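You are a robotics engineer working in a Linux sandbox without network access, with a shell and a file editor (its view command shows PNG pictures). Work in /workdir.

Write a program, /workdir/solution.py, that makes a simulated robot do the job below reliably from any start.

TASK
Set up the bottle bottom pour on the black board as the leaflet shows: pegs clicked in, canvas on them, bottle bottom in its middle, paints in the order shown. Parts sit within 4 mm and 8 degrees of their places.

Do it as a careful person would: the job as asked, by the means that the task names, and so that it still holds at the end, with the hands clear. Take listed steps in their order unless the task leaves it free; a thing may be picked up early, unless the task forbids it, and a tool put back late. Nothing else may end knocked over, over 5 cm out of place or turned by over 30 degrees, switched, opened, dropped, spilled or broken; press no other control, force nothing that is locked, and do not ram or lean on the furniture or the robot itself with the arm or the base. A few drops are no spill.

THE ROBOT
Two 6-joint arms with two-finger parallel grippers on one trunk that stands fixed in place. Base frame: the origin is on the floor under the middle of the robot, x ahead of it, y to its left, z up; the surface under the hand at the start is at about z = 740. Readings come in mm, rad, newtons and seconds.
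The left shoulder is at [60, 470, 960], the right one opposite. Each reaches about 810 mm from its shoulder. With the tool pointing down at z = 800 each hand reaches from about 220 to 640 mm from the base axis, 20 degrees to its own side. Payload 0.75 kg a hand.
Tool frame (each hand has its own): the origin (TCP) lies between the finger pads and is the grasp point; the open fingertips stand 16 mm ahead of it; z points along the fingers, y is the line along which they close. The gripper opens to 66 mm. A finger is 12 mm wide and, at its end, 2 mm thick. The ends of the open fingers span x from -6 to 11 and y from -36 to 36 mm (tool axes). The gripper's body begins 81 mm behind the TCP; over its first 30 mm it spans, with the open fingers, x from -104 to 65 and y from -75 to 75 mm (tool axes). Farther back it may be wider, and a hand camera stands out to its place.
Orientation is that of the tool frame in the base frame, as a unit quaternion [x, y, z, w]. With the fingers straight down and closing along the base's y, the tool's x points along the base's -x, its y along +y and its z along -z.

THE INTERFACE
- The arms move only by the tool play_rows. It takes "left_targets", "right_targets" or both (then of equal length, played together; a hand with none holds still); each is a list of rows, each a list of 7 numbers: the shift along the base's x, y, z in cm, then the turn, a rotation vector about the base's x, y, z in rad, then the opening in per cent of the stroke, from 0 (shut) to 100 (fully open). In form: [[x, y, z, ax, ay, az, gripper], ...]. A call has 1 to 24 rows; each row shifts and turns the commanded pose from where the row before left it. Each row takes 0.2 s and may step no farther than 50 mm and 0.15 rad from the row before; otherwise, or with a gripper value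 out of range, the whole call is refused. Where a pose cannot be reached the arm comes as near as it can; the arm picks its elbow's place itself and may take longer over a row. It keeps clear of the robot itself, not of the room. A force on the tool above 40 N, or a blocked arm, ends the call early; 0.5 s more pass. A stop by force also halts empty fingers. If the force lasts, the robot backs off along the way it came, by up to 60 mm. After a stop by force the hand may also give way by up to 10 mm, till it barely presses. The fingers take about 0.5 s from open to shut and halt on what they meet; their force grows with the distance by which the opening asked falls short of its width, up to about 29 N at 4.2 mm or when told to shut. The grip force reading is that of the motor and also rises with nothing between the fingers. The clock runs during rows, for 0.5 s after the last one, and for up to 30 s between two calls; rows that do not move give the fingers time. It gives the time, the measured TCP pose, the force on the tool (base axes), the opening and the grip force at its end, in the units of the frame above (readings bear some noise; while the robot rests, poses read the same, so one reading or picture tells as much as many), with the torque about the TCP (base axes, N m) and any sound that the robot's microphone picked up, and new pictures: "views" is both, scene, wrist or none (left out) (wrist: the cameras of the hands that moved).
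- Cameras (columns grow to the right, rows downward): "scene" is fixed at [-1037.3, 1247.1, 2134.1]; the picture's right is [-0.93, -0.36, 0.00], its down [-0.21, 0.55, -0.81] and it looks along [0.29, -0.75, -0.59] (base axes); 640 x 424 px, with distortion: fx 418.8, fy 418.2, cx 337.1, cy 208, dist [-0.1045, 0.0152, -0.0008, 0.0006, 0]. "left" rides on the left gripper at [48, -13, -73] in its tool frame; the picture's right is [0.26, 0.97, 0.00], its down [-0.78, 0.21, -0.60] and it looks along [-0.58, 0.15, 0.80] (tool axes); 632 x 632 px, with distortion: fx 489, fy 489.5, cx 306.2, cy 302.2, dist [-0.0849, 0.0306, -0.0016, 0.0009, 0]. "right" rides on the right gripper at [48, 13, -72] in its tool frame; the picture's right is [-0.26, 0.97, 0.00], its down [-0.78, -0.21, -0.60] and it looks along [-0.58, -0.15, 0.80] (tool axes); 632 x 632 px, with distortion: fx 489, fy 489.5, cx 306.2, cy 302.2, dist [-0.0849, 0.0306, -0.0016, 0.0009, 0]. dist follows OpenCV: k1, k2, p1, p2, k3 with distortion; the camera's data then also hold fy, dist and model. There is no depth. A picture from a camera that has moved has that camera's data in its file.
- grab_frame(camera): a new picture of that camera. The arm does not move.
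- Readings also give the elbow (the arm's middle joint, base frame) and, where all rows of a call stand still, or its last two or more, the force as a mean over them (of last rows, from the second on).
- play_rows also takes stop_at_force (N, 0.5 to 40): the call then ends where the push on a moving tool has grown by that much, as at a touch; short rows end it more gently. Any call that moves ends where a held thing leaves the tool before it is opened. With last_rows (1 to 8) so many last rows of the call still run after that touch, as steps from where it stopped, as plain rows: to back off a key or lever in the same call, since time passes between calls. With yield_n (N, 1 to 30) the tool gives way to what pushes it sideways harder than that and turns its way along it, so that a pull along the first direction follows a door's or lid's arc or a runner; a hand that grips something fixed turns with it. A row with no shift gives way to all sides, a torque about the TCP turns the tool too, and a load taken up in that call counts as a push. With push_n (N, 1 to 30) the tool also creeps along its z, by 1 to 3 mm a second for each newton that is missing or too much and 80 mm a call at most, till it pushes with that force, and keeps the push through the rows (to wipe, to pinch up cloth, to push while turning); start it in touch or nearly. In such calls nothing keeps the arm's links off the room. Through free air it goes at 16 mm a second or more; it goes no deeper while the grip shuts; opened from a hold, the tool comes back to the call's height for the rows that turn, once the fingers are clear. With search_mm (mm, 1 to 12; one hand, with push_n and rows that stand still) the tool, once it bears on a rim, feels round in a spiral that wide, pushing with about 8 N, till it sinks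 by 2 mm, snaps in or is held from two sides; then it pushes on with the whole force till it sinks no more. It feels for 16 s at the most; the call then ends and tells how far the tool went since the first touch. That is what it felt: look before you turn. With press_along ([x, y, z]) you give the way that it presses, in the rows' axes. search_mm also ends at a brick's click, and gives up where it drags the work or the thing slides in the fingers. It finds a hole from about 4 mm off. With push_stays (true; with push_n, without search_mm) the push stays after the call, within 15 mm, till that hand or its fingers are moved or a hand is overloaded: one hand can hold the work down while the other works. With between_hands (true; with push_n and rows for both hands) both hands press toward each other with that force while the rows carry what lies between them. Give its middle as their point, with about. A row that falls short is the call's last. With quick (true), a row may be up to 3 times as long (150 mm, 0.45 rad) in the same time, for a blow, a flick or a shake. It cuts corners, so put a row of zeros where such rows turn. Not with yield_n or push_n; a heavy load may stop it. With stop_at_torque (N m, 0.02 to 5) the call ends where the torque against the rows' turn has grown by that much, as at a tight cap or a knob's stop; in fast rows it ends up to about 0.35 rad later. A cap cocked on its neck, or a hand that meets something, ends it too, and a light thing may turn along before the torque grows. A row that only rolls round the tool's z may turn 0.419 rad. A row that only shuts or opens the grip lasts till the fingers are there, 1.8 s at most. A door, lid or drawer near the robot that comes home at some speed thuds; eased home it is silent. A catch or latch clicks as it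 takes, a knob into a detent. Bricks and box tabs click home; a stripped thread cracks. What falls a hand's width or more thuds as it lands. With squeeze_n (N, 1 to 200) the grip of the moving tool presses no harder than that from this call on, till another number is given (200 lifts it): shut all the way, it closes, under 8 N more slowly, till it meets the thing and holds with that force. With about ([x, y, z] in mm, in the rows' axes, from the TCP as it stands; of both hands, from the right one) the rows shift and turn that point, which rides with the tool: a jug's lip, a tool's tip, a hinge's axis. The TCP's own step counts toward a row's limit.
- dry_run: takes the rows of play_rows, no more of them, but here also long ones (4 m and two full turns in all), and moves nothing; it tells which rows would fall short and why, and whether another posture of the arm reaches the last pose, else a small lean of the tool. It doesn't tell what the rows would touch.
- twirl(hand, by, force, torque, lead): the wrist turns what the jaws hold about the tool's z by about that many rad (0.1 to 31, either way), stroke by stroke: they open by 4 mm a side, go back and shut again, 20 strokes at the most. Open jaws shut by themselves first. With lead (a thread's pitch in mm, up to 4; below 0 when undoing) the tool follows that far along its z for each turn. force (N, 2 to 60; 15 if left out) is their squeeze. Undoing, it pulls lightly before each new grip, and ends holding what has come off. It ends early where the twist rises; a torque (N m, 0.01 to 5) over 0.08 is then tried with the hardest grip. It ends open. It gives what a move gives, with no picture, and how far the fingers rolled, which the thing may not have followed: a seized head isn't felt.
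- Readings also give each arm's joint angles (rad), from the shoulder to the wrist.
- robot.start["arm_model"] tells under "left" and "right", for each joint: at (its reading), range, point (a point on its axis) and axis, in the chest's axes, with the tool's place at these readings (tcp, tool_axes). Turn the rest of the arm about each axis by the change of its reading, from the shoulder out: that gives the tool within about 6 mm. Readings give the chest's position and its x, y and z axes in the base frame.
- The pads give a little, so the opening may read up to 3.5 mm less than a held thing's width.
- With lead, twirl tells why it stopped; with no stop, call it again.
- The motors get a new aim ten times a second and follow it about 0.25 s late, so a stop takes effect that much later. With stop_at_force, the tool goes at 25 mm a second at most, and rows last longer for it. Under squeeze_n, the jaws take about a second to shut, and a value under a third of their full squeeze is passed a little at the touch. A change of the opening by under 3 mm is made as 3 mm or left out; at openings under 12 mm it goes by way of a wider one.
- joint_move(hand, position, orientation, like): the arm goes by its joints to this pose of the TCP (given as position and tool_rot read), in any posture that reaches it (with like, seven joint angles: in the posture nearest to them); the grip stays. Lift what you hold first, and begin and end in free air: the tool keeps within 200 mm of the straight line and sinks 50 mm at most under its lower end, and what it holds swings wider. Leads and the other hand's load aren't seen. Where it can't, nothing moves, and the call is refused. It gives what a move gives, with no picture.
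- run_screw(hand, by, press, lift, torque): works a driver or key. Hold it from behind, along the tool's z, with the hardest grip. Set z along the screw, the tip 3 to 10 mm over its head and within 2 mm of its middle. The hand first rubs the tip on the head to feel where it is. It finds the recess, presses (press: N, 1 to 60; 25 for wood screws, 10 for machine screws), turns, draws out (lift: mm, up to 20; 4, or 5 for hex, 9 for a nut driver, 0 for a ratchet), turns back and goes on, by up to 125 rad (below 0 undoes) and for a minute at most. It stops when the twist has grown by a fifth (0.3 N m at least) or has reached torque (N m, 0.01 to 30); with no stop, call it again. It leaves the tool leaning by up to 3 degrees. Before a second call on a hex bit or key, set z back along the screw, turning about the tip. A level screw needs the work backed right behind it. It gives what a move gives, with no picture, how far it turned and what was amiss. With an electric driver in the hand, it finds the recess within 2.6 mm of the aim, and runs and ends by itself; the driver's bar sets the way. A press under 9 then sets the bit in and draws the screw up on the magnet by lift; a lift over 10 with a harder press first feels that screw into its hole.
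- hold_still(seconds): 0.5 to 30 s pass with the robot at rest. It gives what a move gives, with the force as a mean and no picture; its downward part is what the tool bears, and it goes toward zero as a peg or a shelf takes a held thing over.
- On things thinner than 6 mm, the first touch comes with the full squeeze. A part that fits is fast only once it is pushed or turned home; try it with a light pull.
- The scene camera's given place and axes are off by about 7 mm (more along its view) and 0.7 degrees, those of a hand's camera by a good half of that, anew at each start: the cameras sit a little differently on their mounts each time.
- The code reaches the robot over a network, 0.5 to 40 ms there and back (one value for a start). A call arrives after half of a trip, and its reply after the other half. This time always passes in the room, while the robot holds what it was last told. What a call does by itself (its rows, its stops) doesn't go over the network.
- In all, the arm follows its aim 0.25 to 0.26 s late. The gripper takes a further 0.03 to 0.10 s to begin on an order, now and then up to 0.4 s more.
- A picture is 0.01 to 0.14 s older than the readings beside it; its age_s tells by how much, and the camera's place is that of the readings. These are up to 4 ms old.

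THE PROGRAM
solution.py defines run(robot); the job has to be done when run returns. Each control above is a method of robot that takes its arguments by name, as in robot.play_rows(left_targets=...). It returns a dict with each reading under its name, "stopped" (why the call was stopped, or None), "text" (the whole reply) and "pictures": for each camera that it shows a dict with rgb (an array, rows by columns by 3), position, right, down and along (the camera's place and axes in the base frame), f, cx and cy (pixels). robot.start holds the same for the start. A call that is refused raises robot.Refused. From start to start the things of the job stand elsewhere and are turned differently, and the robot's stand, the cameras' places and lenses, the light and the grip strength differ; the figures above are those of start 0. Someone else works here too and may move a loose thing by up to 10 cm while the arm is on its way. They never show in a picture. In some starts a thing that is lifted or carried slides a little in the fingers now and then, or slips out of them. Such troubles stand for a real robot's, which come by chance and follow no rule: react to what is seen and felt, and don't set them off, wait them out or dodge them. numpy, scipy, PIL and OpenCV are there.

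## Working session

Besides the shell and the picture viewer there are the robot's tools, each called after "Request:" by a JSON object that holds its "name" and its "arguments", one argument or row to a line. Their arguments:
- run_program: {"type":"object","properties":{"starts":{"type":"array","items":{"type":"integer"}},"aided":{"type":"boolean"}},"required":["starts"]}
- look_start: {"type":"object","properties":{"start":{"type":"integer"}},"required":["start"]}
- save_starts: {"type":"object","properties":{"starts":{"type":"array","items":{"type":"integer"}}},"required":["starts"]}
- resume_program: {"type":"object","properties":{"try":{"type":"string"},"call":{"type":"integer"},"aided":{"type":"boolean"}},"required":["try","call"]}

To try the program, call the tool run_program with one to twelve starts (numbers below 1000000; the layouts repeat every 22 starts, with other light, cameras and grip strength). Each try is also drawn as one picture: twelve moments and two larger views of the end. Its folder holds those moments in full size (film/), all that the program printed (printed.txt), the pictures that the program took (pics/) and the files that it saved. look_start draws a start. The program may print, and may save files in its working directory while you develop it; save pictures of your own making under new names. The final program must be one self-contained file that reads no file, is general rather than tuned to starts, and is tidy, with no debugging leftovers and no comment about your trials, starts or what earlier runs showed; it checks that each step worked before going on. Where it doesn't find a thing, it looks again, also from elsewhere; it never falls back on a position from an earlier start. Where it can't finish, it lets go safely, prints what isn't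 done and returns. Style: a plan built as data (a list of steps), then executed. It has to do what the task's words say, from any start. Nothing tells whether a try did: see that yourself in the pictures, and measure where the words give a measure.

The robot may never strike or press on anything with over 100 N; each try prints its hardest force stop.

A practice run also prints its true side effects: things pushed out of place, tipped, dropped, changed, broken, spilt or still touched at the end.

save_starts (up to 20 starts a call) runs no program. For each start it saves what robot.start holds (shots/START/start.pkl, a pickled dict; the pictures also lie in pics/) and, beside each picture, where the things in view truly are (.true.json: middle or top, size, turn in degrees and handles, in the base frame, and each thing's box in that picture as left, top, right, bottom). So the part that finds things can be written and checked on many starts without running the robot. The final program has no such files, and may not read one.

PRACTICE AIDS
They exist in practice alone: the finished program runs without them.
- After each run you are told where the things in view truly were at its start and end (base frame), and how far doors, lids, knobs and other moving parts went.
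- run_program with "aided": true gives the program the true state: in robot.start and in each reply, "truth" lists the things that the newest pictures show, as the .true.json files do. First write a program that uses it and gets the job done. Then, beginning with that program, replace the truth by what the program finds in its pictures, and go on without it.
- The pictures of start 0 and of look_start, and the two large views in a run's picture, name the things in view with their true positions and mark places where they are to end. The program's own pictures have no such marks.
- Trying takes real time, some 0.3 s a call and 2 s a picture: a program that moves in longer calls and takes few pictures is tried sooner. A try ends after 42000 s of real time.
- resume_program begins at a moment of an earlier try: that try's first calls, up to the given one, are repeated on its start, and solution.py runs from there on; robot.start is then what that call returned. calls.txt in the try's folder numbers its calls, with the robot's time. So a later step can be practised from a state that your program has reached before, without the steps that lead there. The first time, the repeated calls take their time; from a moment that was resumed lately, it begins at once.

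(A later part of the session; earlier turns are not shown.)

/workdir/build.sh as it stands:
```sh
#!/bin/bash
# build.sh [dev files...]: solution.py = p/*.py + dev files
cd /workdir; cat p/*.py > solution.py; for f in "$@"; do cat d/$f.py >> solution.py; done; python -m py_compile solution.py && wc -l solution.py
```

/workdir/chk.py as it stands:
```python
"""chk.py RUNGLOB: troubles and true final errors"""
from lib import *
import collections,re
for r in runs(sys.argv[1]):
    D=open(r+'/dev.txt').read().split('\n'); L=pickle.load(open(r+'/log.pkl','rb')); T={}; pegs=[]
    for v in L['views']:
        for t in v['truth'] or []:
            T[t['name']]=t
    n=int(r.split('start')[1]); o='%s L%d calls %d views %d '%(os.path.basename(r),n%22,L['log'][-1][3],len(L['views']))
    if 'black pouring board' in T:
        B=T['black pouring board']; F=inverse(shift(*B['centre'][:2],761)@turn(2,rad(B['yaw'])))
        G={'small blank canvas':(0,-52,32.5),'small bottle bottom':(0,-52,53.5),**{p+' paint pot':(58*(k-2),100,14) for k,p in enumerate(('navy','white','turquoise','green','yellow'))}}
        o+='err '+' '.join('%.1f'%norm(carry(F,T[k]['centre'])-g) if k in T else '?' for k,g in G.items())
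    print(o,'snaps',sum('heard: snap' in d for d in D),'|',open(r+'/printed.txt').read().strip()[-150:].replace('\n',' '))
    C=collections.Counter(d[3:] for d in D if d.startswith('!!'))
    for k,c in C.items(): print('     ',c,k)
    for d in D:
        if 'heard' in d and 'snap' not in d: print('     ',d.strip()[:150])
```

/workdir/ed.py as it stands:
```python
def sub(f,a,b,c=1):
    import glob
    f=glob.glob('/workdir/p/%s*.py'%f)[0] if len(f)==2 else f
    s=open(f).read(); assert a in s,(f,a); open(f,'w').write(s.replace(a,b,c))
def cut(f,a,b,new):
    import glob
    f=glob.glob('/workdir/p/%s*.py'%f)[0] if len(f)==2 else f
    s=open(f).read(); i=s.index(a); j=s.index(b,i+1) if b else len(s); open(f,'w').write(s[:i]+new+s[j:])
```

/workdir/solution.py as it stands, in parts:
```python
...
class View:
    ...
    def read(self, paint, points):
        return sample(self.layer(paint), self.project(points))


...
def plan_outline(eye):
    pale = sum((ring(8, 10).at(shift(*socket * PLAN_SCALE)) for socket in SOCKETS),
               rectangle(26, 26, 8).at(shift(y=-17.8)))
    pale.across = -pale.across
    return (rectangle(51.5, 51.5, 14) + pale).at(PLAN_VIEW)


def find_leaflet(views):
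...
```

Request:
{"name": "run_program", "arguments": {
  "starts": [133,128,129,117,118,119,120,121,122,123],
  "aided": true
}}

```text
start 133: the program ran to its end; ended at 1746 s after 1440 calls; force stops 0; side effects: none; picture: runs/047_start133/film.png
truly, at the start (base frame, mm): black pouring board middle [540.0, 10.0, 750.0], turned -88.0 degrees; small blank canvas middle [610.0, 299.0, 787.0], turned -92.0 degrees; small bottle bottom middle [414.0, -303.0, 759.0], turned 0.0 degrees; navy paint pot middle [585.0, -251.0, 775.0], turned -138.0 degrees; white paint pot middle [489.0, -281.0, 775.0], turned 163.0 degrees; turquoise paint pot middle [713.0, -391.0, 775.0], turned -143.0 degrees; green paint pot middle [698.0, -331.0, 775.0], turned 4.0 degrees; yellow paint pot middle [489.0, -362.0, 775.0], turned -89.0 degrees; red peg middle [516.0, 434.0, 749.0], turned -41.0 degrees; red peg middle [493.0, 279.0, 758.0], turned 105.0 degrees; red peg middle [386.0, 304.0, 749.0], turned 173.0 degrees; red peg middle [494.0, 217.0, 758.0], turned -27.0 degrees; paint pot board middle [573.0, -345.0, 744.0], turned -92.0 degrees; canvas board middle [560.0, 301.0, 759.0], turned -92.0 degrees
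truly, at the end (base frame, mm): black pouring board middle [540.0, 10.0, 750.0], turned -88.0 degrees; small blank canvas middle [488.0, 9.0, 794.0], turned -87.0 degrees; small bottle bottom middle [490.0, 9.0, 815.0], turned -160.0 degrees; navy paint pot middle [634.0, 130.0, 775.0], turned -89.0 degrees; white paint pot middle [637.0, 74.0, 775.0], turned -75.0 degrees; turquoise paint pot middle [639.0, 15.0, 775.0], turned -102.0 degrees; green paint pot middle [643.0, -44.0, 775.0], turned 3.0 degrees; yellow paint pot middle [645.0, -102.0, 775.0], turned 180.0 degrees; paint pot board middle [573.0, -345.0, 744.0], turned -92.0 degrees; canvas board middle [560.0, 301.0, 759.0], turned -92.0 degrees
The pour is set up.

start 128: the program ran to its end; ended at 1762 s after 1485 calls; force stops 0; side effects: none; picture: runs/047_start128/film.png
truly, at the start (base frame, mm): black pouring board middle [528.0, -10.0, 750.0], turned -89.0 degrees; small blank canvas middle [601.0, 299.0, 787.0], turned -94.0 degrees; small bottle bottom middle [463.0, -289.0, 762.0], turned -91.0 degrees; navy paint pot middle [631.0, -376.0, 775.0], turned 53.0 degrees; white paint pot middle [566.0, -264.0, 775.0], turned -36.0 degrees; turquoise paint pot middle [414.0, -387.0, 775.0], turned -81.0 degrees; green paint pot middle [687.0, -252.0, 775.0], turned -148.0 degrees; yellow paint pot middle [561.0, -347.0, 775.0], turned -93.0 degrees; red peg middle [637.0, 195.0, 759.0], turned -158.0 degrees; red peg middle [468.0, 328.0, 759.0], turned -41.0 degrees; red peg middle [473.0, 252.0, 759.0], turned 167.0 degrees; red peg middle [500.0, 430.0, 751.0], turned 34.0 degrees; canvas board middle [551.0, 303.0, 759.0], turned -94.0 degrees; paint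 pot board middle [564.0, -297.0, 744.0], turned -93.0 degrees
truly, at the end (base frame, mm): black pouring board middle [528.0, -10.0, 750.0], turned -89.0 degrees; small blank canvas middle [478.0, -11.0, 794.0], turned -89.0 degrees; small bottle bottom middle [476.0, -10.0, 815.0], turned -89.0 degrees; navy paint pot middle [625.0, 108.0, 775.0], turned 90.0 degrees; white paint pot middle [628.0, 49.0, 775.0], turned 118.0 degrees; turquoise paint pot middle [628.0, -8.0, 775.0], turned 167.0 degrees; green paint pot middle [630.0, -67.0, 775.0], turned -147.0 degrees; yellow paint pot middle [630.0, -125.0, 775.0], turned -171.0 degrees; red peg middle [413.0, 50.0, 767.0], turned 103.0 degrees; red peg middle [537.0, 52.0, 768.0], turned 149.0 degrees; canvas board middle [551.0, 303.0, 759.0], turned -94.0 degrees; paint pot board middle [564.0, -297.0, 744.0], turned -93.0 degrees
The pour is set up.

start 129: the program ran to its end; ended at 1626 s after 1369 calls; force stops 0; side effects: none; picture: runs/047_start129/film.png
truly, at the start (base frame, mm): black pouring board middle [448.0, -100.0, 750.0], turned -90.0 degrees; small blank canvas middle [499.0, 192.0, 787.0], turned -95.0 degrees; small bottle bottom middle [283.0, -462.0, 758.0], turned 59.0 degrees; navy paint pot middle [572.0, -423.0, 775.0], turned -52.0 degrees; white paint pot middle [639.0, -297.0, 760.0], turned 95.0 degrees; turquoise paint pot middle [437.0, -563.0, 760.0], turned 3.0 degrees; green paint pot middle [348.0, -317.0, 775.0], turned 47.0 degrees; yellow paint pot middle [460.0, -303.0, 775.0], turned -56.0 degrees; red peg middle [384.0, 127.0, 758.0], turned -12.0 degrees; red peg middle [372.0, 251.0, 758.0], turned 56.0 degrees; paint pot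 board middle [448.0, -400.0, 744.0], turned -90.0 degrees; canvas board middle [449.0, 197.0, 759.0], turned -95.0 degrees; pouring leaflet middle [753.0, -12.0, 873.0], turned -82.0 degrees
truly, at the end (base frame, mm): black pouring board middle [448.0, -100.0, 750.0], turned -90.0 degrees; small blank canvas middle [396.0, -100.0, 794.0], turned -90.0 degrees; small bottle bottom middle [396.0, -99.0, 815.0], turned -90.0 degrees; navy paint pot middle [549.0, 17.0, 775.0], turned 78.0 degrees; white paint pot middle [547.0, -43.0, 775.0], turned 118.0 degrees; turquoise paint pot middle [549.0, -100.0, 775.0], turned 176.0 degrees; green paint pot middle [548.0, -158.0, 775.0], turned -155.0 degrees; yellow paint pot middle [549.0, -216.0, 775.0], turned -54.0 degrees; paint pot board middle [448.0, -400.0, 744.0], turned -90.0 degrees; canvas board middle [449.0, 197.0, 759.0], turned -95.0 degrees
The pour is set up.

start 117: the program ran to its end; ended at 1194 s after 1008 calls; force stops 0; side effects: none; picture: runs/047_start117/film.png
truly, at the start (base frame, mm): black pouring board middle [474.0, 14.0, 750.0], turned -88.0 degrees; small blank canvas middle [556.0, 309.0, 787.0], turned -89.0 degrees; small bottle bottom middle [382.0, -285.0, 762.0], turned -3.0 degrees; navy paint pot middle [426.0, -460.0, 760.0], turned -168.0 degrees; white paint pot middle [492.0, -335.0, 775.0], turned -60.0 degrees; green paint pot middle [557.0, -264.0, 775.0], turned -4.0 degrees; yellow paint pot middle [691.0, -273.0, 760.0], turned -95.0 degrees; red peg middle [544.0, 427.0, 755.0], turned 124.0 degrees; red peg middle [442.0, 406.0, 758.0], turned -108.0 degrees; red peg middle [369.0, 243.0, 758.0], turned -14.0 degrees; red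 peg middle [447.0, 229.0, 758.0], turned 10.0 degrees; paint pot board middle [493.0, -299.0, 744.0], turned -89.0 degrees; canvas board middle [506.0, 308.0, 759.0], turned -89.0 degrees
truly, at the end (base frame, mm): black pouring board middle [474.0, 14.0, 750.0], turned -88.0 degrees; small blank canvas middle [422.0, 13.0, 794.0], turned -88.0 degrees; small bottle bottom middle [423.0, 13.0, 815.0], turned -160.0 degrees; navy paint pot middle [569.0, 134.0, 775.0], turned 112.0 degrees; white paint pot middle [572.0, 75.0, 775.0], turned -80.0 degrees; turquoise paint pot middle [575.0, 17.0, 775.0], turned 79.0 degrees; green paint pot middle [575.0, -40.0, 775.0], turned -73.0 degrees; yellow paint pot middle [578.0, -99.0, 775.0], turned -71.0 degrees; paint pot board middle [493.0, -299.0, 744.0], turned -89.0 degrees; canvas board middle [506.0, 308.0, 759.0], turned -89.0 degrees
The pour is set up.

start 118: the program ran to its end; ended at 1251 s after 1039 calls; force stops 0; side effects: none; picture: runs/047_start118/film.png
truly, at the start (base frame, mm): black pouring board middle [498.0, 50.0, 750.0], turned -90.0 degrees; small blank canvas middle [539.0, 380.0, 787.0], turned -86.0 degrees; small bottle bottom middle [336.0, -210.0, 759.0], turned -93.0 degrees; navy paint pot middle [652.0, -402.0, 760.0], turned -19.0 degrees; white paint pot middle [499.0, -164.0, 775.0], turned -37.0 degrees; turquoise paint pot middle [579.0, -339.0, 775.0], turned -87.0 degrees; green paint pot middle [606.0, -198.0, 775.0], turned 138.0 degrees; yellow paint pot middle [499.0, -259.0, 775.0], turned -169.0 degrees; red peg middle [410.0, 365.0, 758.0], turned 68.0 degrees; red peg middle [418.0, 318.0, 758.0], turned 28.0 degrees; red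 peg middle [353.0, 239.0, 757.0], turned -97.0 degrees; red peg middle [579.0, 258.0, 750.0], turned -78.0 degrees; paint pot board middle [500.0, -257.0, 744.0], turned -86.0 degrees; canvas board middle [489.0, 376.0, 759.0], turned -86.0 degrees
truly, at the end (base frame, mm): black pouring board middle [498.0, 50.0, 750.0], turned -90.0 degrees; small blank canvas middle [446.0, 50.0, 794.0], turned -89.0 degrees; small bottle bottom middle [446.0, 49.0, 815.0], turned 126.0 degrees; navy paint pot middle [598.0, 166.0, 775.0], turned 49.0 degrees; white paint pot middle [598.0, 107.0, 775.0], turned -9.0 degrees; turquoise paint pot middle [598.0, 51.0, 775.0], turned -41.0 degrees; green paint pot middle [598.0, -6.0, 775.0], turned 104.0 degrees; yellow paint pot middle [599.0, -66.0, 775.0], turned 103.0 degrees; canvas board middle [489.0, 376.0, 759.0], turned -86.0 degrees; paint pot board middle [500.0, -257.0, 744.0], turned -86.0 degrees
The pour is set up.

start 119: the program ran to its end; ended at 1279 s after 1028 calls; force stops 0; side effects: none; picture: runs/047_start119/film.png
truly, at the start (base frame, mm): black pouring board middle [450.0, -2.0, 750.0], turned -89.0 degrees; small blank canvas middle [554.0, 347.0, 787.0], turned -88.0 degrees; small bottle bottom middle [281.0, -208.0, 758.0], turned -61.0 degrees; navy paint pot middle [652.0, -354.0, 760.0], turned -97.0 degrees; white paint pot middle [459.0, -465.0, 760.0], turned -2.0 degrees; turquoise paint pot middle [327.0, -328.0, 775.0], turned 76.0 degrees; green paint pot middle [367.0, -215.0, 775.0], turned 35.0 degrees; yellow paint pot middle [503.0, -327.0, 775.0], turned 112.0 degrees; red peg middle [577.0, 191.0, 749.0], turned 58.0 degrees; red peg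 middle [338.0, 262.0, 757.0], turned -142.0 degrees; red peg middle [365.0, 375.0, 758.0], turned -23.0 degrees; red peg middle [338.0, 459.0, 749.0], turned 81.0 degrees; paint pot board middle [448.0, -300.0, 744.0], turned -90.0 degrees; pouring leaflet middle [779.0, -78.0, 873.0], turned -84.0 degrees
truly, at the end (base frame, mm): black pouring board middle [450.0, -2.0, 750.0], turned -89.0 degrees; small blank canvas middle [398.0, -4.0, 794.0], turned -89.0 degrees; small bottle bottom middle [398.0, -3.0, 815.0], turned -17.0 degrees; navy paint pot middle [546.0, 116.0, 775.0], turned 67.0 degrees; white paint pot middle [550.0, 57.0, 775.0], turned 153.0 degrees; turquoise paint pot middle [550.0, -1.0, 775.0], turned -124.0 degrees; green paint pot middle [551.0, -58.0, 775.0], turned -167.0 degrees; yellow paint pot middle [552.0, -116.0, 775.0], turned -64.0 degrees; paint pot board middle [448.0, -300.0, 744.0], turned -90.0 degrees; canvas board middle [504.0, 345.0, 759.0], turned -88.0 degrees
The pour is set up.

start 120: the program ran to its end; ended at 1140 s after 939 calls; force stops 0; side effects: none; picture: runs/047_start120/film.png
truly, at the start (base frame, mm): black pouring board middle [446.0, -7.0, 750.0], turned -94.0 degrees; small blank canvas middle [492.0, 309.0, 787.0], turned -93.0 degrees; small bottle bottom middle [380.0, -228.0, 762.0], turned 147.0 degrees; navy paint pot middle [456.0, -395.0, 775.0], turned 0.0 degrees; white paint pot middle [477.0, -224.0, 775.0], turned 170.0 degrees; turquoise paint pot middle [539.0, -454.0, 760.0], turned 24.0 degrees; green paint pot middle [581.0, -249.0, 775.0], turned -64.0 degrees; yellow paint pot middle [373.0, -341.0, 775.0], turned -100.0 degrees; red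 peg middle [296.0, 303.0, 758.0], turned -28.0 degrees; red peg middle [261.0, 378.0, 749.0], turned 176.0 degrees; red peg middle [363.0, 208.0, 758.0], turned -40.0 degrees; red peg middle [506.0, 411.0, 758.0], turned -90.0 degrees; paint pot board middle [448.0, -298.0, 744.0], turned -88.0 degrees; canvas board middle [442.0, 312.0, 759.0], turned -93.0 degrees
truly, at the end (base frame, mm): black pouring board middle [446.0, -6.0, 750.0], turned -94.0 degrees; small blank canvas middle [394.0, -2.0, 794.0], turned -94.0 degrees; navy paint pot middle [553.0, 102.0, 775.0], turned 167.0 degrees; turquoise paint pot middle [546.0, -12.0, 775.0], turned -145.0 degrees; green paint pot middle [542.0, -72.0, 775.0], turned -47.0 degrees; yellow paint pot middle [539.0, -129.0, 775.0], turned 143.0 degrees; canvas board middle [442.0, 312.0, 759.0], turned -93.0 degrees; paint pot board middle [448.0, -298.0, 744.0], turned -88.0 degrees
The pour is set up.

start 121: the program ran to its end; ended at 1077 s after 882 calls; force stops 0; side effects: none; picture: runs/047_start121/film.png
truly, at the start (base frame, mm): black pouring board middle [421.0, 64.0, 750.0], turned -91.0 degrees; small blank canvas middle [498.0, 355.0, 787.0], turned -87.0 degrees; small bottle bottom middle [318.0, -167.0, 762.0], turned 127.0 degrees; navy paint pot middle [434.0, -396.0, 761.0], turned -70.0 degrees; white paint pot middle [571.0, -288.0, 775.0], turned 163.0 degrees; turquoise paint pot middle [319.0, -308.0, 775.0], turned -61.0 degrees; green paint pot middle [491.0, -301.0, 775.0], turned 25.0 degrees; yellow paint pot middle [467.0, -216.0, 775.0], turned 151.0 degrees; red peg middle [360.0, 444.0, 758.0], turned -86.0 degrees; red peg middle [281.0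, 345.0, 749.0], turned 176.0 degrees; red peg middle [374.0, 295.0, 758.0], turned -1.0 degrees; red peg middle [307.0, 491.0, 749.0], turned 125.0 degrees; paint pot board middle [459.0, -230.0, 744.0], turned -85.0 degrees; canvas board middle [448.0, 353.0, 759.0], turned -87.0 degrees
truly, at the end (base frame, mm): black pouring board middle [421.0, 64.0, 750.0], turned -91.0 degrees; small blank canvas middle [369.0, 65.0, 794.0], turned -91.0 degrees; small bottle bottom middle [368.0, 66.0, 815.0], turned -20.0 degrees; navy paint pot middle [524.0, 178.0, 775.0], turned 125.0 degrees; white paint pot middle [522.0, 120.0, 775.0], turned -137.0 degrees; turquoise paint pot middle [520.0, 63.0, 775.0], turned 107.0 degrees; green paint pot middle [520.0, 4.0, 775.0], turned -155.0 degrees; yellow paint pot middle [519.0, -53.0, 775.0], turned -41.0 degrees; canvas board middle [448.0, 353.0, 759.0], turned -87.0 degrees; paint pot board middle [459.0, -230.0, 744.0], turned -85.0 degrees
The pour is set up.

start 122: the program ran to its end; ended at 1144 s after 963 calls; force stops 0; side effects: none; picture: runs/047_start122/film.png
truly, at the start (base frame, mm): black pouring board middle [448.0, 0.0, 750.0], turned -90.0 degrees; small blank canvas middle [498.0, 300.0, 787.0], turned -90.0 degrees; small bottle bottom middle [305.0, -274.0, 762.0], turned -6.0 degrees; navy paint pot middle [533.0, -298.0, 775.0], turned 84.0 degrees; white paint pot middle [431.0, -198.0, 775.0], turned 85.0 degrees; turquoise paint pot middle [303.0, -386.0, 775.0], turned -118.0 degrees; green paint pot middle [509.0, -220.0, 775.0], turned 116.0 degrees; yellow paint pot middle [645.0, -198.0, 760.0], turned -62.0 degrees; red peg middle [266.0,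 428.0, 750.0], turned 150.0 degrees; red peg middle [279.0, 348.0, 750.0], turned -155.0 degrees; red peg middle [310.0, 162.0, 749.0], turned 81.0 degrees; red peg middle [356.0, 450.0, 749.0], turned 111.0 degrees; paint pot board middle [448.0, -300.0, 744.0], turned -90.0 degrees; canvas board middle [448.0, 300.0, 759.0], turned -90.0 degrees
truly, at the end (base frame, mm): black pouring board middle [448.0, 0.0, 750.0], turned -90.0 degrees; small blank canvas middle [397.0, -1.0, 794.0], turned -90.0 degrees; navy paint pot middle [548.0, 116.0, 775.0], turned 14.0 degrees; white paint pot middle [549.0, 59.0, 775.0], turned 14.0 degrees; turquoise paint pot middle [548.0, 0.0, 775.0], turned 149.0 degrees; green paint pot middle [548.0, -58.0, 775.0], turned -1.0 degrees; yellow paint pot middle [550.0, -117.0, 775.0], turned 72.0 degrees; red peg middle [458.0, 62.0, 769.0], turned -49.0 degrees; paint pot board middle [448.0, -300.0, 744.0], turned -90.0 degrees; canvas board middle [448.0, 300.0, 759.0], turned -90.0 degrees
The pour is set up.

start 123: the program ran to its end; ended at 1085 s after 905 calls; force stops 0; side effects: none; picture: runs/047_start123/film.png
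truly, at the start (base frame, mm): black pouring board middle [448.0, -50.0, 750.0], turned -90.0 degrees; small blank canvas middle [492.0, 283.0, 787.0], turned -93.0 degrees; navy paint pot middle [381.0, -277.0, 775.0], turned 93.0 degrees; white paint pot middle [585.0, -429.0, 775.0], turned -161.0 degrees; turquoise paint pot middle [336.0, -511.0, 760.0], turned -158.0 degrees; green paint pot middle [596.0, -245.0, 775.0], turned 92.0 degrees; yellow paint pot middle [535.0, -319.0, 775.0], turned -165.0 degrees; red peg middle [300.0, 145.0, 750.0], turned -156.0 degrees; red peg middle [296.0, 237.0, 759.0], turned 142.0 degrees; red peg middle [455.0, 180.0, 758.0], turned 49.0 degrees; red peg middle [383.0, 136.0, 749.0], turned -54.0 degrees; paint pot board middle [448.0, -350.0, 744.0], turned -90.0 degrees; canvas board middle [442.0, 286.0, 759.0], turned -93.0 degrees; pouring leaflet middle [763.0, -143.0, 873.0], turned -94.0 degrees
truly, at the end (base frame, mm): black pouring board middle [448.0, -50.0, 750.0], turned -90.0 degrees; small blank canvas middle [397.0, -50.0, 794.0], turned -90.0 degrees; small bottle bottom middle [396.0, -49.0, 815.0], turned -90.0 degrees; navy paint pot middle [548.0, 66.0, 775.0], turned -90.0 degrees; yellow paint pot middle [549.0, -167.0, 775.0], turned -117.0 degrees; red peg middle [334.0, 12.0, 768.0], turned 1.0 degrees; red peg middle [458.0, -112.0, 768.0], turned 125.0 degrees; red peg middle [458.0, 12.0, 768.0], turned 174.0 degrees; red peg middle [334.0, -112.0, 768.0], turned -133.0 degrees; paint pot board middle [448.0, -350.0, 744.0], turned -90.0 degrees; canvas board middle [442.0, 286.0, 759.0], turned -93.0 degrees
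The pour is set up.
```

```bash
cd /workdir; python chk.py '047_*' 2>&1 | cut -c1-200 | head -60; for s in 133 128 129; do echo == $s; sed -n '/STRESS again/,$p' runs/047_start$s/dev.txt | grep -E 'STRESS|plan|^!!|miss' | cut -c1-130 | head -12; done
```

```text
047_start117 L7 calls 1008 views 183 err 1.0 1.4 1.1 0.5 1.2 1.1 0.6 snaps 4 | The pour is set up.
      1 the peg 3 is not where it was thought to be
047_start118 L8 calls 1039 views 189 err 0.5 1.1 0.0 1.0 1.0 2.0 1.0 snaps 4 | The pour is set up.
047_start119 L9 calls 1028 views 187 err 1.2 0.5 2.0 1.3 0.7 0.2 0.2 snaps 4 | The pour is set up.
      1 the right arm did not arrive
      1 the bottle bottom has slipped from the fingers
047_start120 L10 calls 939 views 173 err 0.6 2.2 1.1 0.2 1.0 1.2 1.4 snaps 4 | The pour is set up.
      1 the peg 3 is not where it was thought to be
      1 the peg 4 is not where it was thought to be
      1 the white paint is not where it was thought to be
047_start121 L11 calls 882 views 159 err 0.5 1.6 1.0 0.2 1.2 0.3 0.7 snaps 4 | The pour is set up.
047_start122 L12 calls 963 views 179 err 1.5 3.0 0.0 1.4 0.0 0.0 2.2 snaps 4 | The pour is set up.
      1 the peg 4 is not where it was thought to be
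      1 the green paint is not where it was thought to be
047_start123 L13 calls 905 views 165 err 1.1 1.1 0.0 1.0 1.4 1.0 1.4 snaps 4 | The pour is set up.
      1 the peg 4 is not where it was thought to be
      1 something is in the way of the right hand
047_start128 L18 calls 1485 views 266 err 2.1 1.0 1.0 1.3 0.3 1.3 0.8 snaps 4 | The pour is set up.
      1 the left arm has no straight way
      1 the white paint is not where it was thought to be
047_start129 L19 calls 1369 views 243 err 0.5 1.1 1.4 1.4 1.0 0.0 1.0 snaps 4 | The pour is set up.
      1 the green paint is not where it was thought to be
047_start133 L1 calls 1440 views 250 err 1.0 2.2 2.0 2.7 1.8 1.1 1.1 snaps 4 | The pour is set up.
      1 the white paint is not where it was thought to be
== 133
STRESS again
STRESS relay
 plan bottle bottom right g57 tilt 31 cost 1.8 -> right g57 tilt 30 cost 0.2 GOAL
 plan canvas left g17 tilt 64 cost 2.1 -> left g17 tilt 66 cost 2.1 GOAL
 plan bottle bottom right g57 tilt 21 cost 0.2 -> right g57 tilt 30 cost 1.7 GOAL
== 128
STRESS again
STRESS relay
 plan bottle bottom right g57 tilt 21 cost 1.6 -> right g57 tilt 20 cost 0.2 GOAL
 plan canvas left g17 tilt 66 cost 2.0 -> left g17 tilt 66 cost 2.0 GOAL
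 plan bottle bottom right g57 tilt 20 cost 0.2 -> right g57 tilt 20 cost 1.6 GOAL
== 129
STRESS again
STRESS relay
 plan bottle bottom left g57 tilt 30 cost 1.9 -> left g57 tilt 30 cost 0.2 GOAL
 plan canvas right g17 tilt 66 cost 2.0 -> right g17 tilt 66 cost 2.0 GOAL
 plan bottle bottom left g57 tilt 30 cost 0.2 -> left g57 tilt 30 cost 1.7 GOAL
```

```bash
cd /workdir; sed -n 1,94p p/30_view.py; sed -n 140,290p p/42_shapes.py; cat p/60_calibrate.py
```

```text
# ------------------------------------------------------------------------------ pictures

def nominal_mount(hand):
    """Pose of a hand's camera (x right, y down, z ahead) in the tool frame, as designed."""
    side = SIDES[hand]
    return (shift(48.2, -12.7 * side, -72) @ turn(2, rad(165.15) * side) @ turn(1, rad(36.64))
            @ turn(2, rad(-90)))


def sample(image, pixels):
    """Values of a float image at pixel places; NaN outside of it."""
    flat = np.nan_to_num(pixels, nan=-9).reshape(-1, 2).astype(np.float32)
    padded = np.vstack([flat, np.zeros((-len(flat) % 1024 or 1024, 2), np.float32)])
    values = cv2.remap(image, padded.reshape(-1, 1024, 2), None, cv2.INTER_LINEAR,
                       borderMode=cv2.BORDER_CONSTANT, borderValue=(np.nan,) * 4)
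    tail = image.shape[2:]
    return values.reshape(-1, *tail)[:len(flat)].reshape(pixels.shape[:-1] + tail)


class View:
    """A picture of a hand camera with the pose that it was taken from."""

    def __init__(self, picture, tool, mount, gap):
        self.rgb = np.asarray(picture['rgb'], np.uint8)
        self.lens = np.array([[picture['f'], 0, picture['cx']],
                              [0, picture.get('fy', picture['f']), picture['cy']], [0, 0, 1]])
        self.distortion = np.array(picture.get('dist', np.zeros(5)), float)
        self.pose, self.layers = tool @ mount, {}
        hidden = np.zeros(self.rgb.shape[:2], np.uint8)
        for side in (1, -1):
            corners = self.project(carry(tool, finger_corners(gap, side)[:48]), clip=False)
            cv2.fillConvexPoly(hidden, cv2.convexHull(corners.round().astype(np.int32)), 1)
        self.fingers = cv2.dilate(hidden, np.ones((7, 7), np.uint8)) > 0

    @property
    def eye(self):
        return self.pose[:3, 3]

    def within(self, frame):
        """The same view, placed in another frame."""
        view = copy.copy(self)
        view.pose = inverse(frame) @ self.pose
        return view

    def project(self, points, clip=True):
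        """Pixel places of points; NaN for those far outside the field of view."""
        local = (np.asarray(points, float) - self.eye) @ self.pose[:3, :3]
        depth = np.maximum(local[..., 2], 1e-3)
        x, y = local[..., 0] / depth, local[..., 1] / depth
        k1, k2, p1, p2 = self.distortion[:4]
        square = np.minimum(x * x + y * y, 1.4)
        radial = 1 + k1 * square + k2 * square ** 2
        bent = np.stack([x * radial + 2 * p1 * x * y + p2 * (square + 2 * x * x),
                         y * radial + p1 * (square + 2 * y * y) + 2 * p2 * x * y], -1)
        pixels = bent * self.lens[[0, 1], [0, 1]] + self.lens[:2, 2]
        return np.where((square < 1.4)[..., None], pixels, np.nan) if clip else pixels

    def layer(self, paint):
        """The float image paint(rgb), with NaN where the fingers hide the scene."""
        if paint not in self.layers:
            image = np.array(paint(self.rgb.astype(np.float32)), np.float32)
            image[self.fingers] = np.nan
            self.layers = dict([*self.layers.items(), (paint, image)][-3:])
        return self.layers[paint]

    def read(self, paint, points):
        return sample(self.layer(paint), self.project(points))


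def paleness(rgb):
    return rgb.min(2)


def level_grid(centre, reach, step):
    """Points of a square, level grid: rows run along y, columns along x."""
    ticks = np.arange(-reach, reach + step / 2, step)
    x, y = np.meshgrid(ticks, ticks)
    return np.stack([x, y, 0 * x], -1) + centre


# ------------------------------------------------------------------------------ fitting outlines

@dataclass
class Outline:
    """Points on the contours of a thing, in its frame, with the directions across them.

    A width above 0 marks a bright line of that width; 0 an edge with the thing on the inner side.
    """
    points: np.ndarray
    across: np.ndarray
    along: np.ndarray
    width: np.ndarray

    def __add__(self, other):
    return 400 * np.log((pale + 10) / (around + 10.0))


def red_light(rgb):
    return np.maximum(rgb[..., 0] - 1.15 * rgb[..., 1:].max(-1), 0)


redness, woodenness, blueness = tint([0], [1, 2]), tint([0], [2]), tint([1, 2], [0])
# Each paint with the layer that shows it and the value above which it does.
PAINTS = {'navy': (tint([2], [0, 1]), 65),
          'white': (whiteness, 30),
          'green': (tint([1], [0, 2]), 40),
          'turquoise': (blueness, 50),
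          'yellow': (tint([0, 1], [2]), 115)}


# ------------------------------------------------------------------------------ seeking

def vote(views, paint, threshold, points):
    """For each point, the share of the views in which a layer lies above the threshold there."""
    values = np.array([view.read(paint, points) for view in views])
    return (values > threshold).sum(0) / (np.isfinite(values).sum(0) + 1)


def spots(views, paint, threshold, points, count, span=0):
    """The points of a grid around which the views agree on a patch of a layer, the best first.

    With a span, in steps of the grid, patches that end within it all round come before stripes.
    """
    votes = cv2.GaussianBlur(vote(views, paint, threshold, points), (0, 0), 2)
    if span:
        steps = circle(span, 16)[:8, :2].round().astype(int)
        votes -= 0.4 * np.max([np.roll(votes, step, (0, 1)) + np.roll(votes, -step, (0, 1))
                               for step in steps], 0)
    peaks = (votes == cv2.dilate(votes, np.ones((7, 7)))) & (votes > (0.1 if span else 0.17))
    peaks &= np.isfinite(points[..., 0])
    return points[peaks][np.argsort(-votes[peaks])][:count]


def seek_outline(views, outline_for, poses, offsets, paint, blur, contrast):
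    """Tries each pose at all offsets. Returns the best place for each, the best of them first."""
    results = []
    for pose in poses:
        scores = np.zeros(len(offsets))
        for view in views:
            outline = outline_for(carry(inverse(pose), view.eye)).at(pose)
            _, normals, _ = image_normals(view, outline)
            steps = normals * (blur * view.lens[0, 0] / norm(outline.points - view.eye))[:, None]
            pixels = view.project(outline.points + offsets[:, None])
            inner, outer = (sample(view.layer(paint), pixels + k * steps) for k in (-1, 1))
            if outline.width.any():
                inner, outer = sample(view.layer(paint), pixels), np.maximum(inner, outer)
            change = inner - outer
            response = np.clip(norm(change) if change.ndim == 3 else change, 0, 3 * contrast)
            scores += np.nansum(response - contrast, 1) / max(len(steps), 1)
        results.append((scores.max(), shift(*offsets[scores.argmax()]) @ pose))
    return [pose for _, pose in sorted(results, key=lambda result: -result[0])]


def offsets_within(reach, step, heights=(0,)):
    ticks = np.arange(-reach, reach + step / 2, step)
    return np.stack(grid(ticks, ticks, heights), 1)


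def showing(views, point, count=5):
    """The views that have a point in sight, the nearest first."""
    views = [view for view in views if np.isfinite(view.read(paleness, np.array([point]))[0])]
    return sorted(views, key=lambda view: norm(view.eye - point))[:count]


def best_fit(fits):
    return max(fits, key=lambda fit: fit.score)


def lying(point, tilts, count):
    """Poses at a point with these tilts, each toward count directions unless it is on end."""
    return [shift(*point) @ turn(2, 2 * math.pi * k / count) @ turn(1, tilt)
            for tilt in tilts for k in range(count if math.sin(tilt) > 0.01 else 1)]


def scan(views, outline_for, centre, reach, yaws, paint, contrast):
    """The likeliest level poses of a large thing anywhere within reach of a place."""
    tiles = level_grid(centre, max(round(reach / 100 - 0.5), 0) * 100, 100).reshape(-1, 3)
    poses = [shift(*tile) @ turn(2, yaw) for tile in tiles for yaw in yaws]
    poses = seek_outline(views, outline_for, poses, offsets_within(50, 12.5), paint, 9, contrast)
    poses = [pose @ turn(2, rad(more)) for pose in poses[:4] for more in (-4, 0, 4)]
    return seek_outline(views, outline_for, poses, offsets_within(9, 3), paint, 3, contrast)[:4]


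def find_trays(views):
    """Poses of the wooden boards that the parts lie on and around."""
    trays = []
    for spot in spots(views, woodenness, 50, level_grid([500, 0, TABLE + TRAY.top], 700, 25), 3):
        near = showing(views, spot, 7)
        poses = scan(near, TRAY.outline, spot, 150, rad(np.arange(0, 180, 10)), woodenness, 25)
        fit = best_fit(fit_outline(near, TRAY.outline, pose, [6, 6, 0.5, 0, 0, 0.1], (6, 4, 2, 2),
                                   woodenness, 25) for pose in poses)
        wood = vote(near, woodenness, 50, carry(fit.pose, level_grid(TRAY.top * Z, 100, 20))).mean()
        apart = all(norm(fit.pose[:3, 3] - tray[:3, 3]) > 200 for tray in trays)
        if fit.share > 0.45 and fit.hits > 50 and wood > 0.3 and apart:
            trays.append(fit.pose)
    return trays[:2]


# The leaflet's frame lies on the table under the middle of its lower edge, with y toward its back.
# Its last picture shows the finished board from above.
SHEET = turn(0, rad(60)) @ shift(y=155)
PLAN_VIEW, PLAN_SCALE = SHEET @ shift(126.3, -84.8), 0.3433


def plan_outline(eye):
    pale = sum((ring(8, 10).at(shift(*socket * PLAN_SCALE)) for socket in SOCKETS),
               rectangle(26, 26, 8).at(shift(y=-17.8)))
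    pale.across = -pale.across
    return (rectangle(51.5, 51.5, 14) + pale).at(PLAN_VIEW)


def find_leaflet(views):
    outline = plan_outline(None)
    poses = scan(views, lambda eye: outline, [700, 0, TABLE], 350, rad(np.arange(-120, -59, 10)),
                 darkness, 25)
    fit = best_fit(fit_outline(views, lambda eye: outline, pose, [8, 8, 1, 0, 0, 0.1],
                               (5, 3, 2, 1.5), darkness, 25) for pose in poses)
    return fit if fit.share > 0.7 and fit.hits > 90 else None


def paint_order(views, leaflet):
    """The paints as the leaflet shows them in the sockets, or None if the views don't tell."""
    order = []
    for socket in SOCKETS:
        disc = carry(leaflet @ PLAN_VIEW, circle(2.5, 6) + socket * PLAN_SCALE)
        seen = np.concatenate([view.read(colours, disc) for view in views])
        seen = seen[np.isfinite(seen[:, 0])]
        if not len(seen):
            return None
        strength = {paint: layer(np.median(seen, 0)) / threshold
                    for paint, (layer, threshold) in PAINTS.items() if paint != 'white'}
        order.append(max(strength, key=strength.get) if max(strength.values()) > 0.6 else 'white')
    return order if len(set(order)) == len(order) else None
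# ------------------------------------------------------------------------------ calibration

PLATFORM = Block(shift(-115, 0, 790), (300, 700, 45))
TABLETOP = Block(shift(500, 0, TABLE - 200), (900, 1200, 200))
# Until the things have been found, the hands keep above them and short of the table's back.
UNKNOWN = [Block(shift(500, 0, 620), (900, 1200, 200)), Block(shift(940, 0, 900), (300, 900, 130)),
           PLATFORM]
AHEAD = np.array([470, 0, BOARD_TOP])


def calibrate(arms, sightings, board):
    """Fits the errors of the arms and the board's pose to sightings of the board.

    An arm's sighting holds its joint readings, some marked points and the directions in which its
    camera saw them. Returns the board's pose and the miss of each sighting, in rad.
    """
    size = len(ARM_ERRORS)

    def apply(values):
        for k, arm in enumerate(arms):
            arm.errors = values[k * size:(k + 1) * size] * ARM_ERRORS
        return displaced(board, np.r_[values[-3:-1] * 10, 0, 0, 0, values[-1] / 20])

    def misses(values):
        pose = apply(values)
        return np.concatenate([
            unit(np.einsum('nij,nkj->nki', (inverse(arm.tool_at(q) @ arm.mount) @ pose)[:, :3],
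                           np.insert(points, 3, 1, 2))) - rays for arm, q, points, rays in stacks])

    stacks = [(arm, *map(np.array, zip(*sightings[arm]))) for arm in arms if sightings[arm]]
    start = np.concatenate([arm.errors / ARM_ERRORS for arm in arms] + [np.zeros(3)])
    values = least_squares(lambda v: np.r_[misses(v).ravel() / 0.0015, v[:-3]], start,
                           loss='soft_l1', f_scale=2).x
    return apply(values), norm(misses(values)).mean(1)


def sighting(arm, view, fit):
    points = fit.points[np.linspace(0, len(fit.points) - 1, 12).astype(int)]
    return arm.q, points, unit(carry(inverse(view.pose) @ fit.pose, points))


def varied_postures(arm, target, count, blocks):
    """Postures that look at the target and differ as much as can be, in a handy order."""
    azimuths = arm.azimuth_of(target) + rad([-70, -35, 0, 35, 70, 140, -140])
    options = arm.viewpoints(target, [230, 300, 370], azimuths, rad([12, 28, 42]))
    options = options[(abs(options[:, 3]) < 1.9) & (abs(options[:, 5]) < 2.8)
                      & (options[:, 2] > 0.7) & (abs(options[:, 4]) > 0.35)]
    options = options[np.random.default_rng(0).permutation(len(options))[:600]]
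    options = options[arm.room(options, blocks) > 45]
    chosen, apart = [], np.full(len(options), np.inf)
    while len(options) and len(chosen) < count:
        chosen.append(options[apart.argmax()])
        apart = np.minimum(apart, norm((options - chosen[-1]) * [2, 1.5, 1.5, 0.8, 1, 0.5]))
    while chosen:
        yield chosen.pop(int(np.argmin(abs(np.array(chosen) - arm.q) @ JOINT_COST)))
```

```bash
cd /workdir && ./build.sh && python -m pyflakes solution.py 2>&1 | head; python - <<'E'
import ast,re,collections
s=open('solution.py').read(); t=ast.parse(s); C=collections.Counter(re.findall(r'\b\w+\b',s))
for n in ast.walk(t):
    if isinstance(n,(ast.FunctionDef,ast.ClassDef)) and C[n.name]<2: print('unused def',n.name)
    if isinstance(n,ast.Name) and isinstance(n.ctx,ast.Store) and C[n.id]<2: print('unused name',n.id)
    if isinstance(n,ast.Attribute) and isinstance(n.ctx,ast.Store) and C[n.attr]<2: print('unused attr',n.attr)
    if isinstance(n,ast.FunctionDef):
        used={m.id for m in ast.walk(n) if isinstance(m,ast.Name) and isinstance(m.ctx,ast.Load)}
        for a in n.args.args:
            if a.arg not in used and a.arg!='self': print('unused arg',n.name,a.arg)
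        for m in ast.walk(n):
            if isinstance(m,ast.Name) and isinstance(m.ctx,ast.Store) and m.id not in used and m.id!='_': print('unused local',n.name,m.id)
E
grep -nE 'open\(|pickle|truth|print\(|start [0-9]|trial|debug' solution.py; grep -n '.\{101,\}' solution.py
```

```text
2280 solution.py
python3.13: No module named pyflakes
unused arg plan_outline eye
unused def __add__
unused def __getitem__
unused arg credible views
unused arg seated slack
unused arg keeping grips
2252:    print(f'Trying again: {trouble}.')
2274:        print(f'Giving up: {trouble}.')
2278:        print('The pour is set up.')
2280:        print(f'Not in place: {", ".join(undone) or "all parts"}.')
```

```bash
cd /workdir && cat > e.py <<'E'
from ed import *
sub('42','''def plan_outline(eye):
''','''def plan_outline():
    """The board, the canvas and the lids in the leaflet's last picture."""
''')
sub('42','outline = plan_outline(None)','outline = plan_outline()')
sub('42','''def find_leaflet(views):
''','''def find_leaflet(views):
    """The fit of the leaflet, or None if the views do not show it."""
''')
E
python e.py; ./build.sh; cp solution.py final_v1.py; md5sum solution.py; ls runs/047_start122 runs/047_start122/film | head -40
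```

```text
2282 solution.py
90a9ad42a0732cb0db7a9719873a996f  solution.py
runs/047_start122:
calls.txt
dev.txt
film
film.png
log.pkl
pics
printed.txt
solution.py
state_bottle_bottom.pkl
state_canvas.pkl
state_green_paint.pkl
state_navy_paint.pkl
state_peg_1.pkl
state_peg_2.pkl
state_peg_3.pkl
state_peg_4.pkl
state_ready.pkl
state_turquoise_paint.pkl
state_white_paint.pkl
state_yellow_paint.pkl

runs/047_start122/film:
00_0s.png
01_36s.png
02_87s.png
03_127s.png
04_177s.png
05_287s.png
06_401s.png
07_612s.png
08_715s.png
09_837s.png
10_1032s.png
11_1144s.png
```

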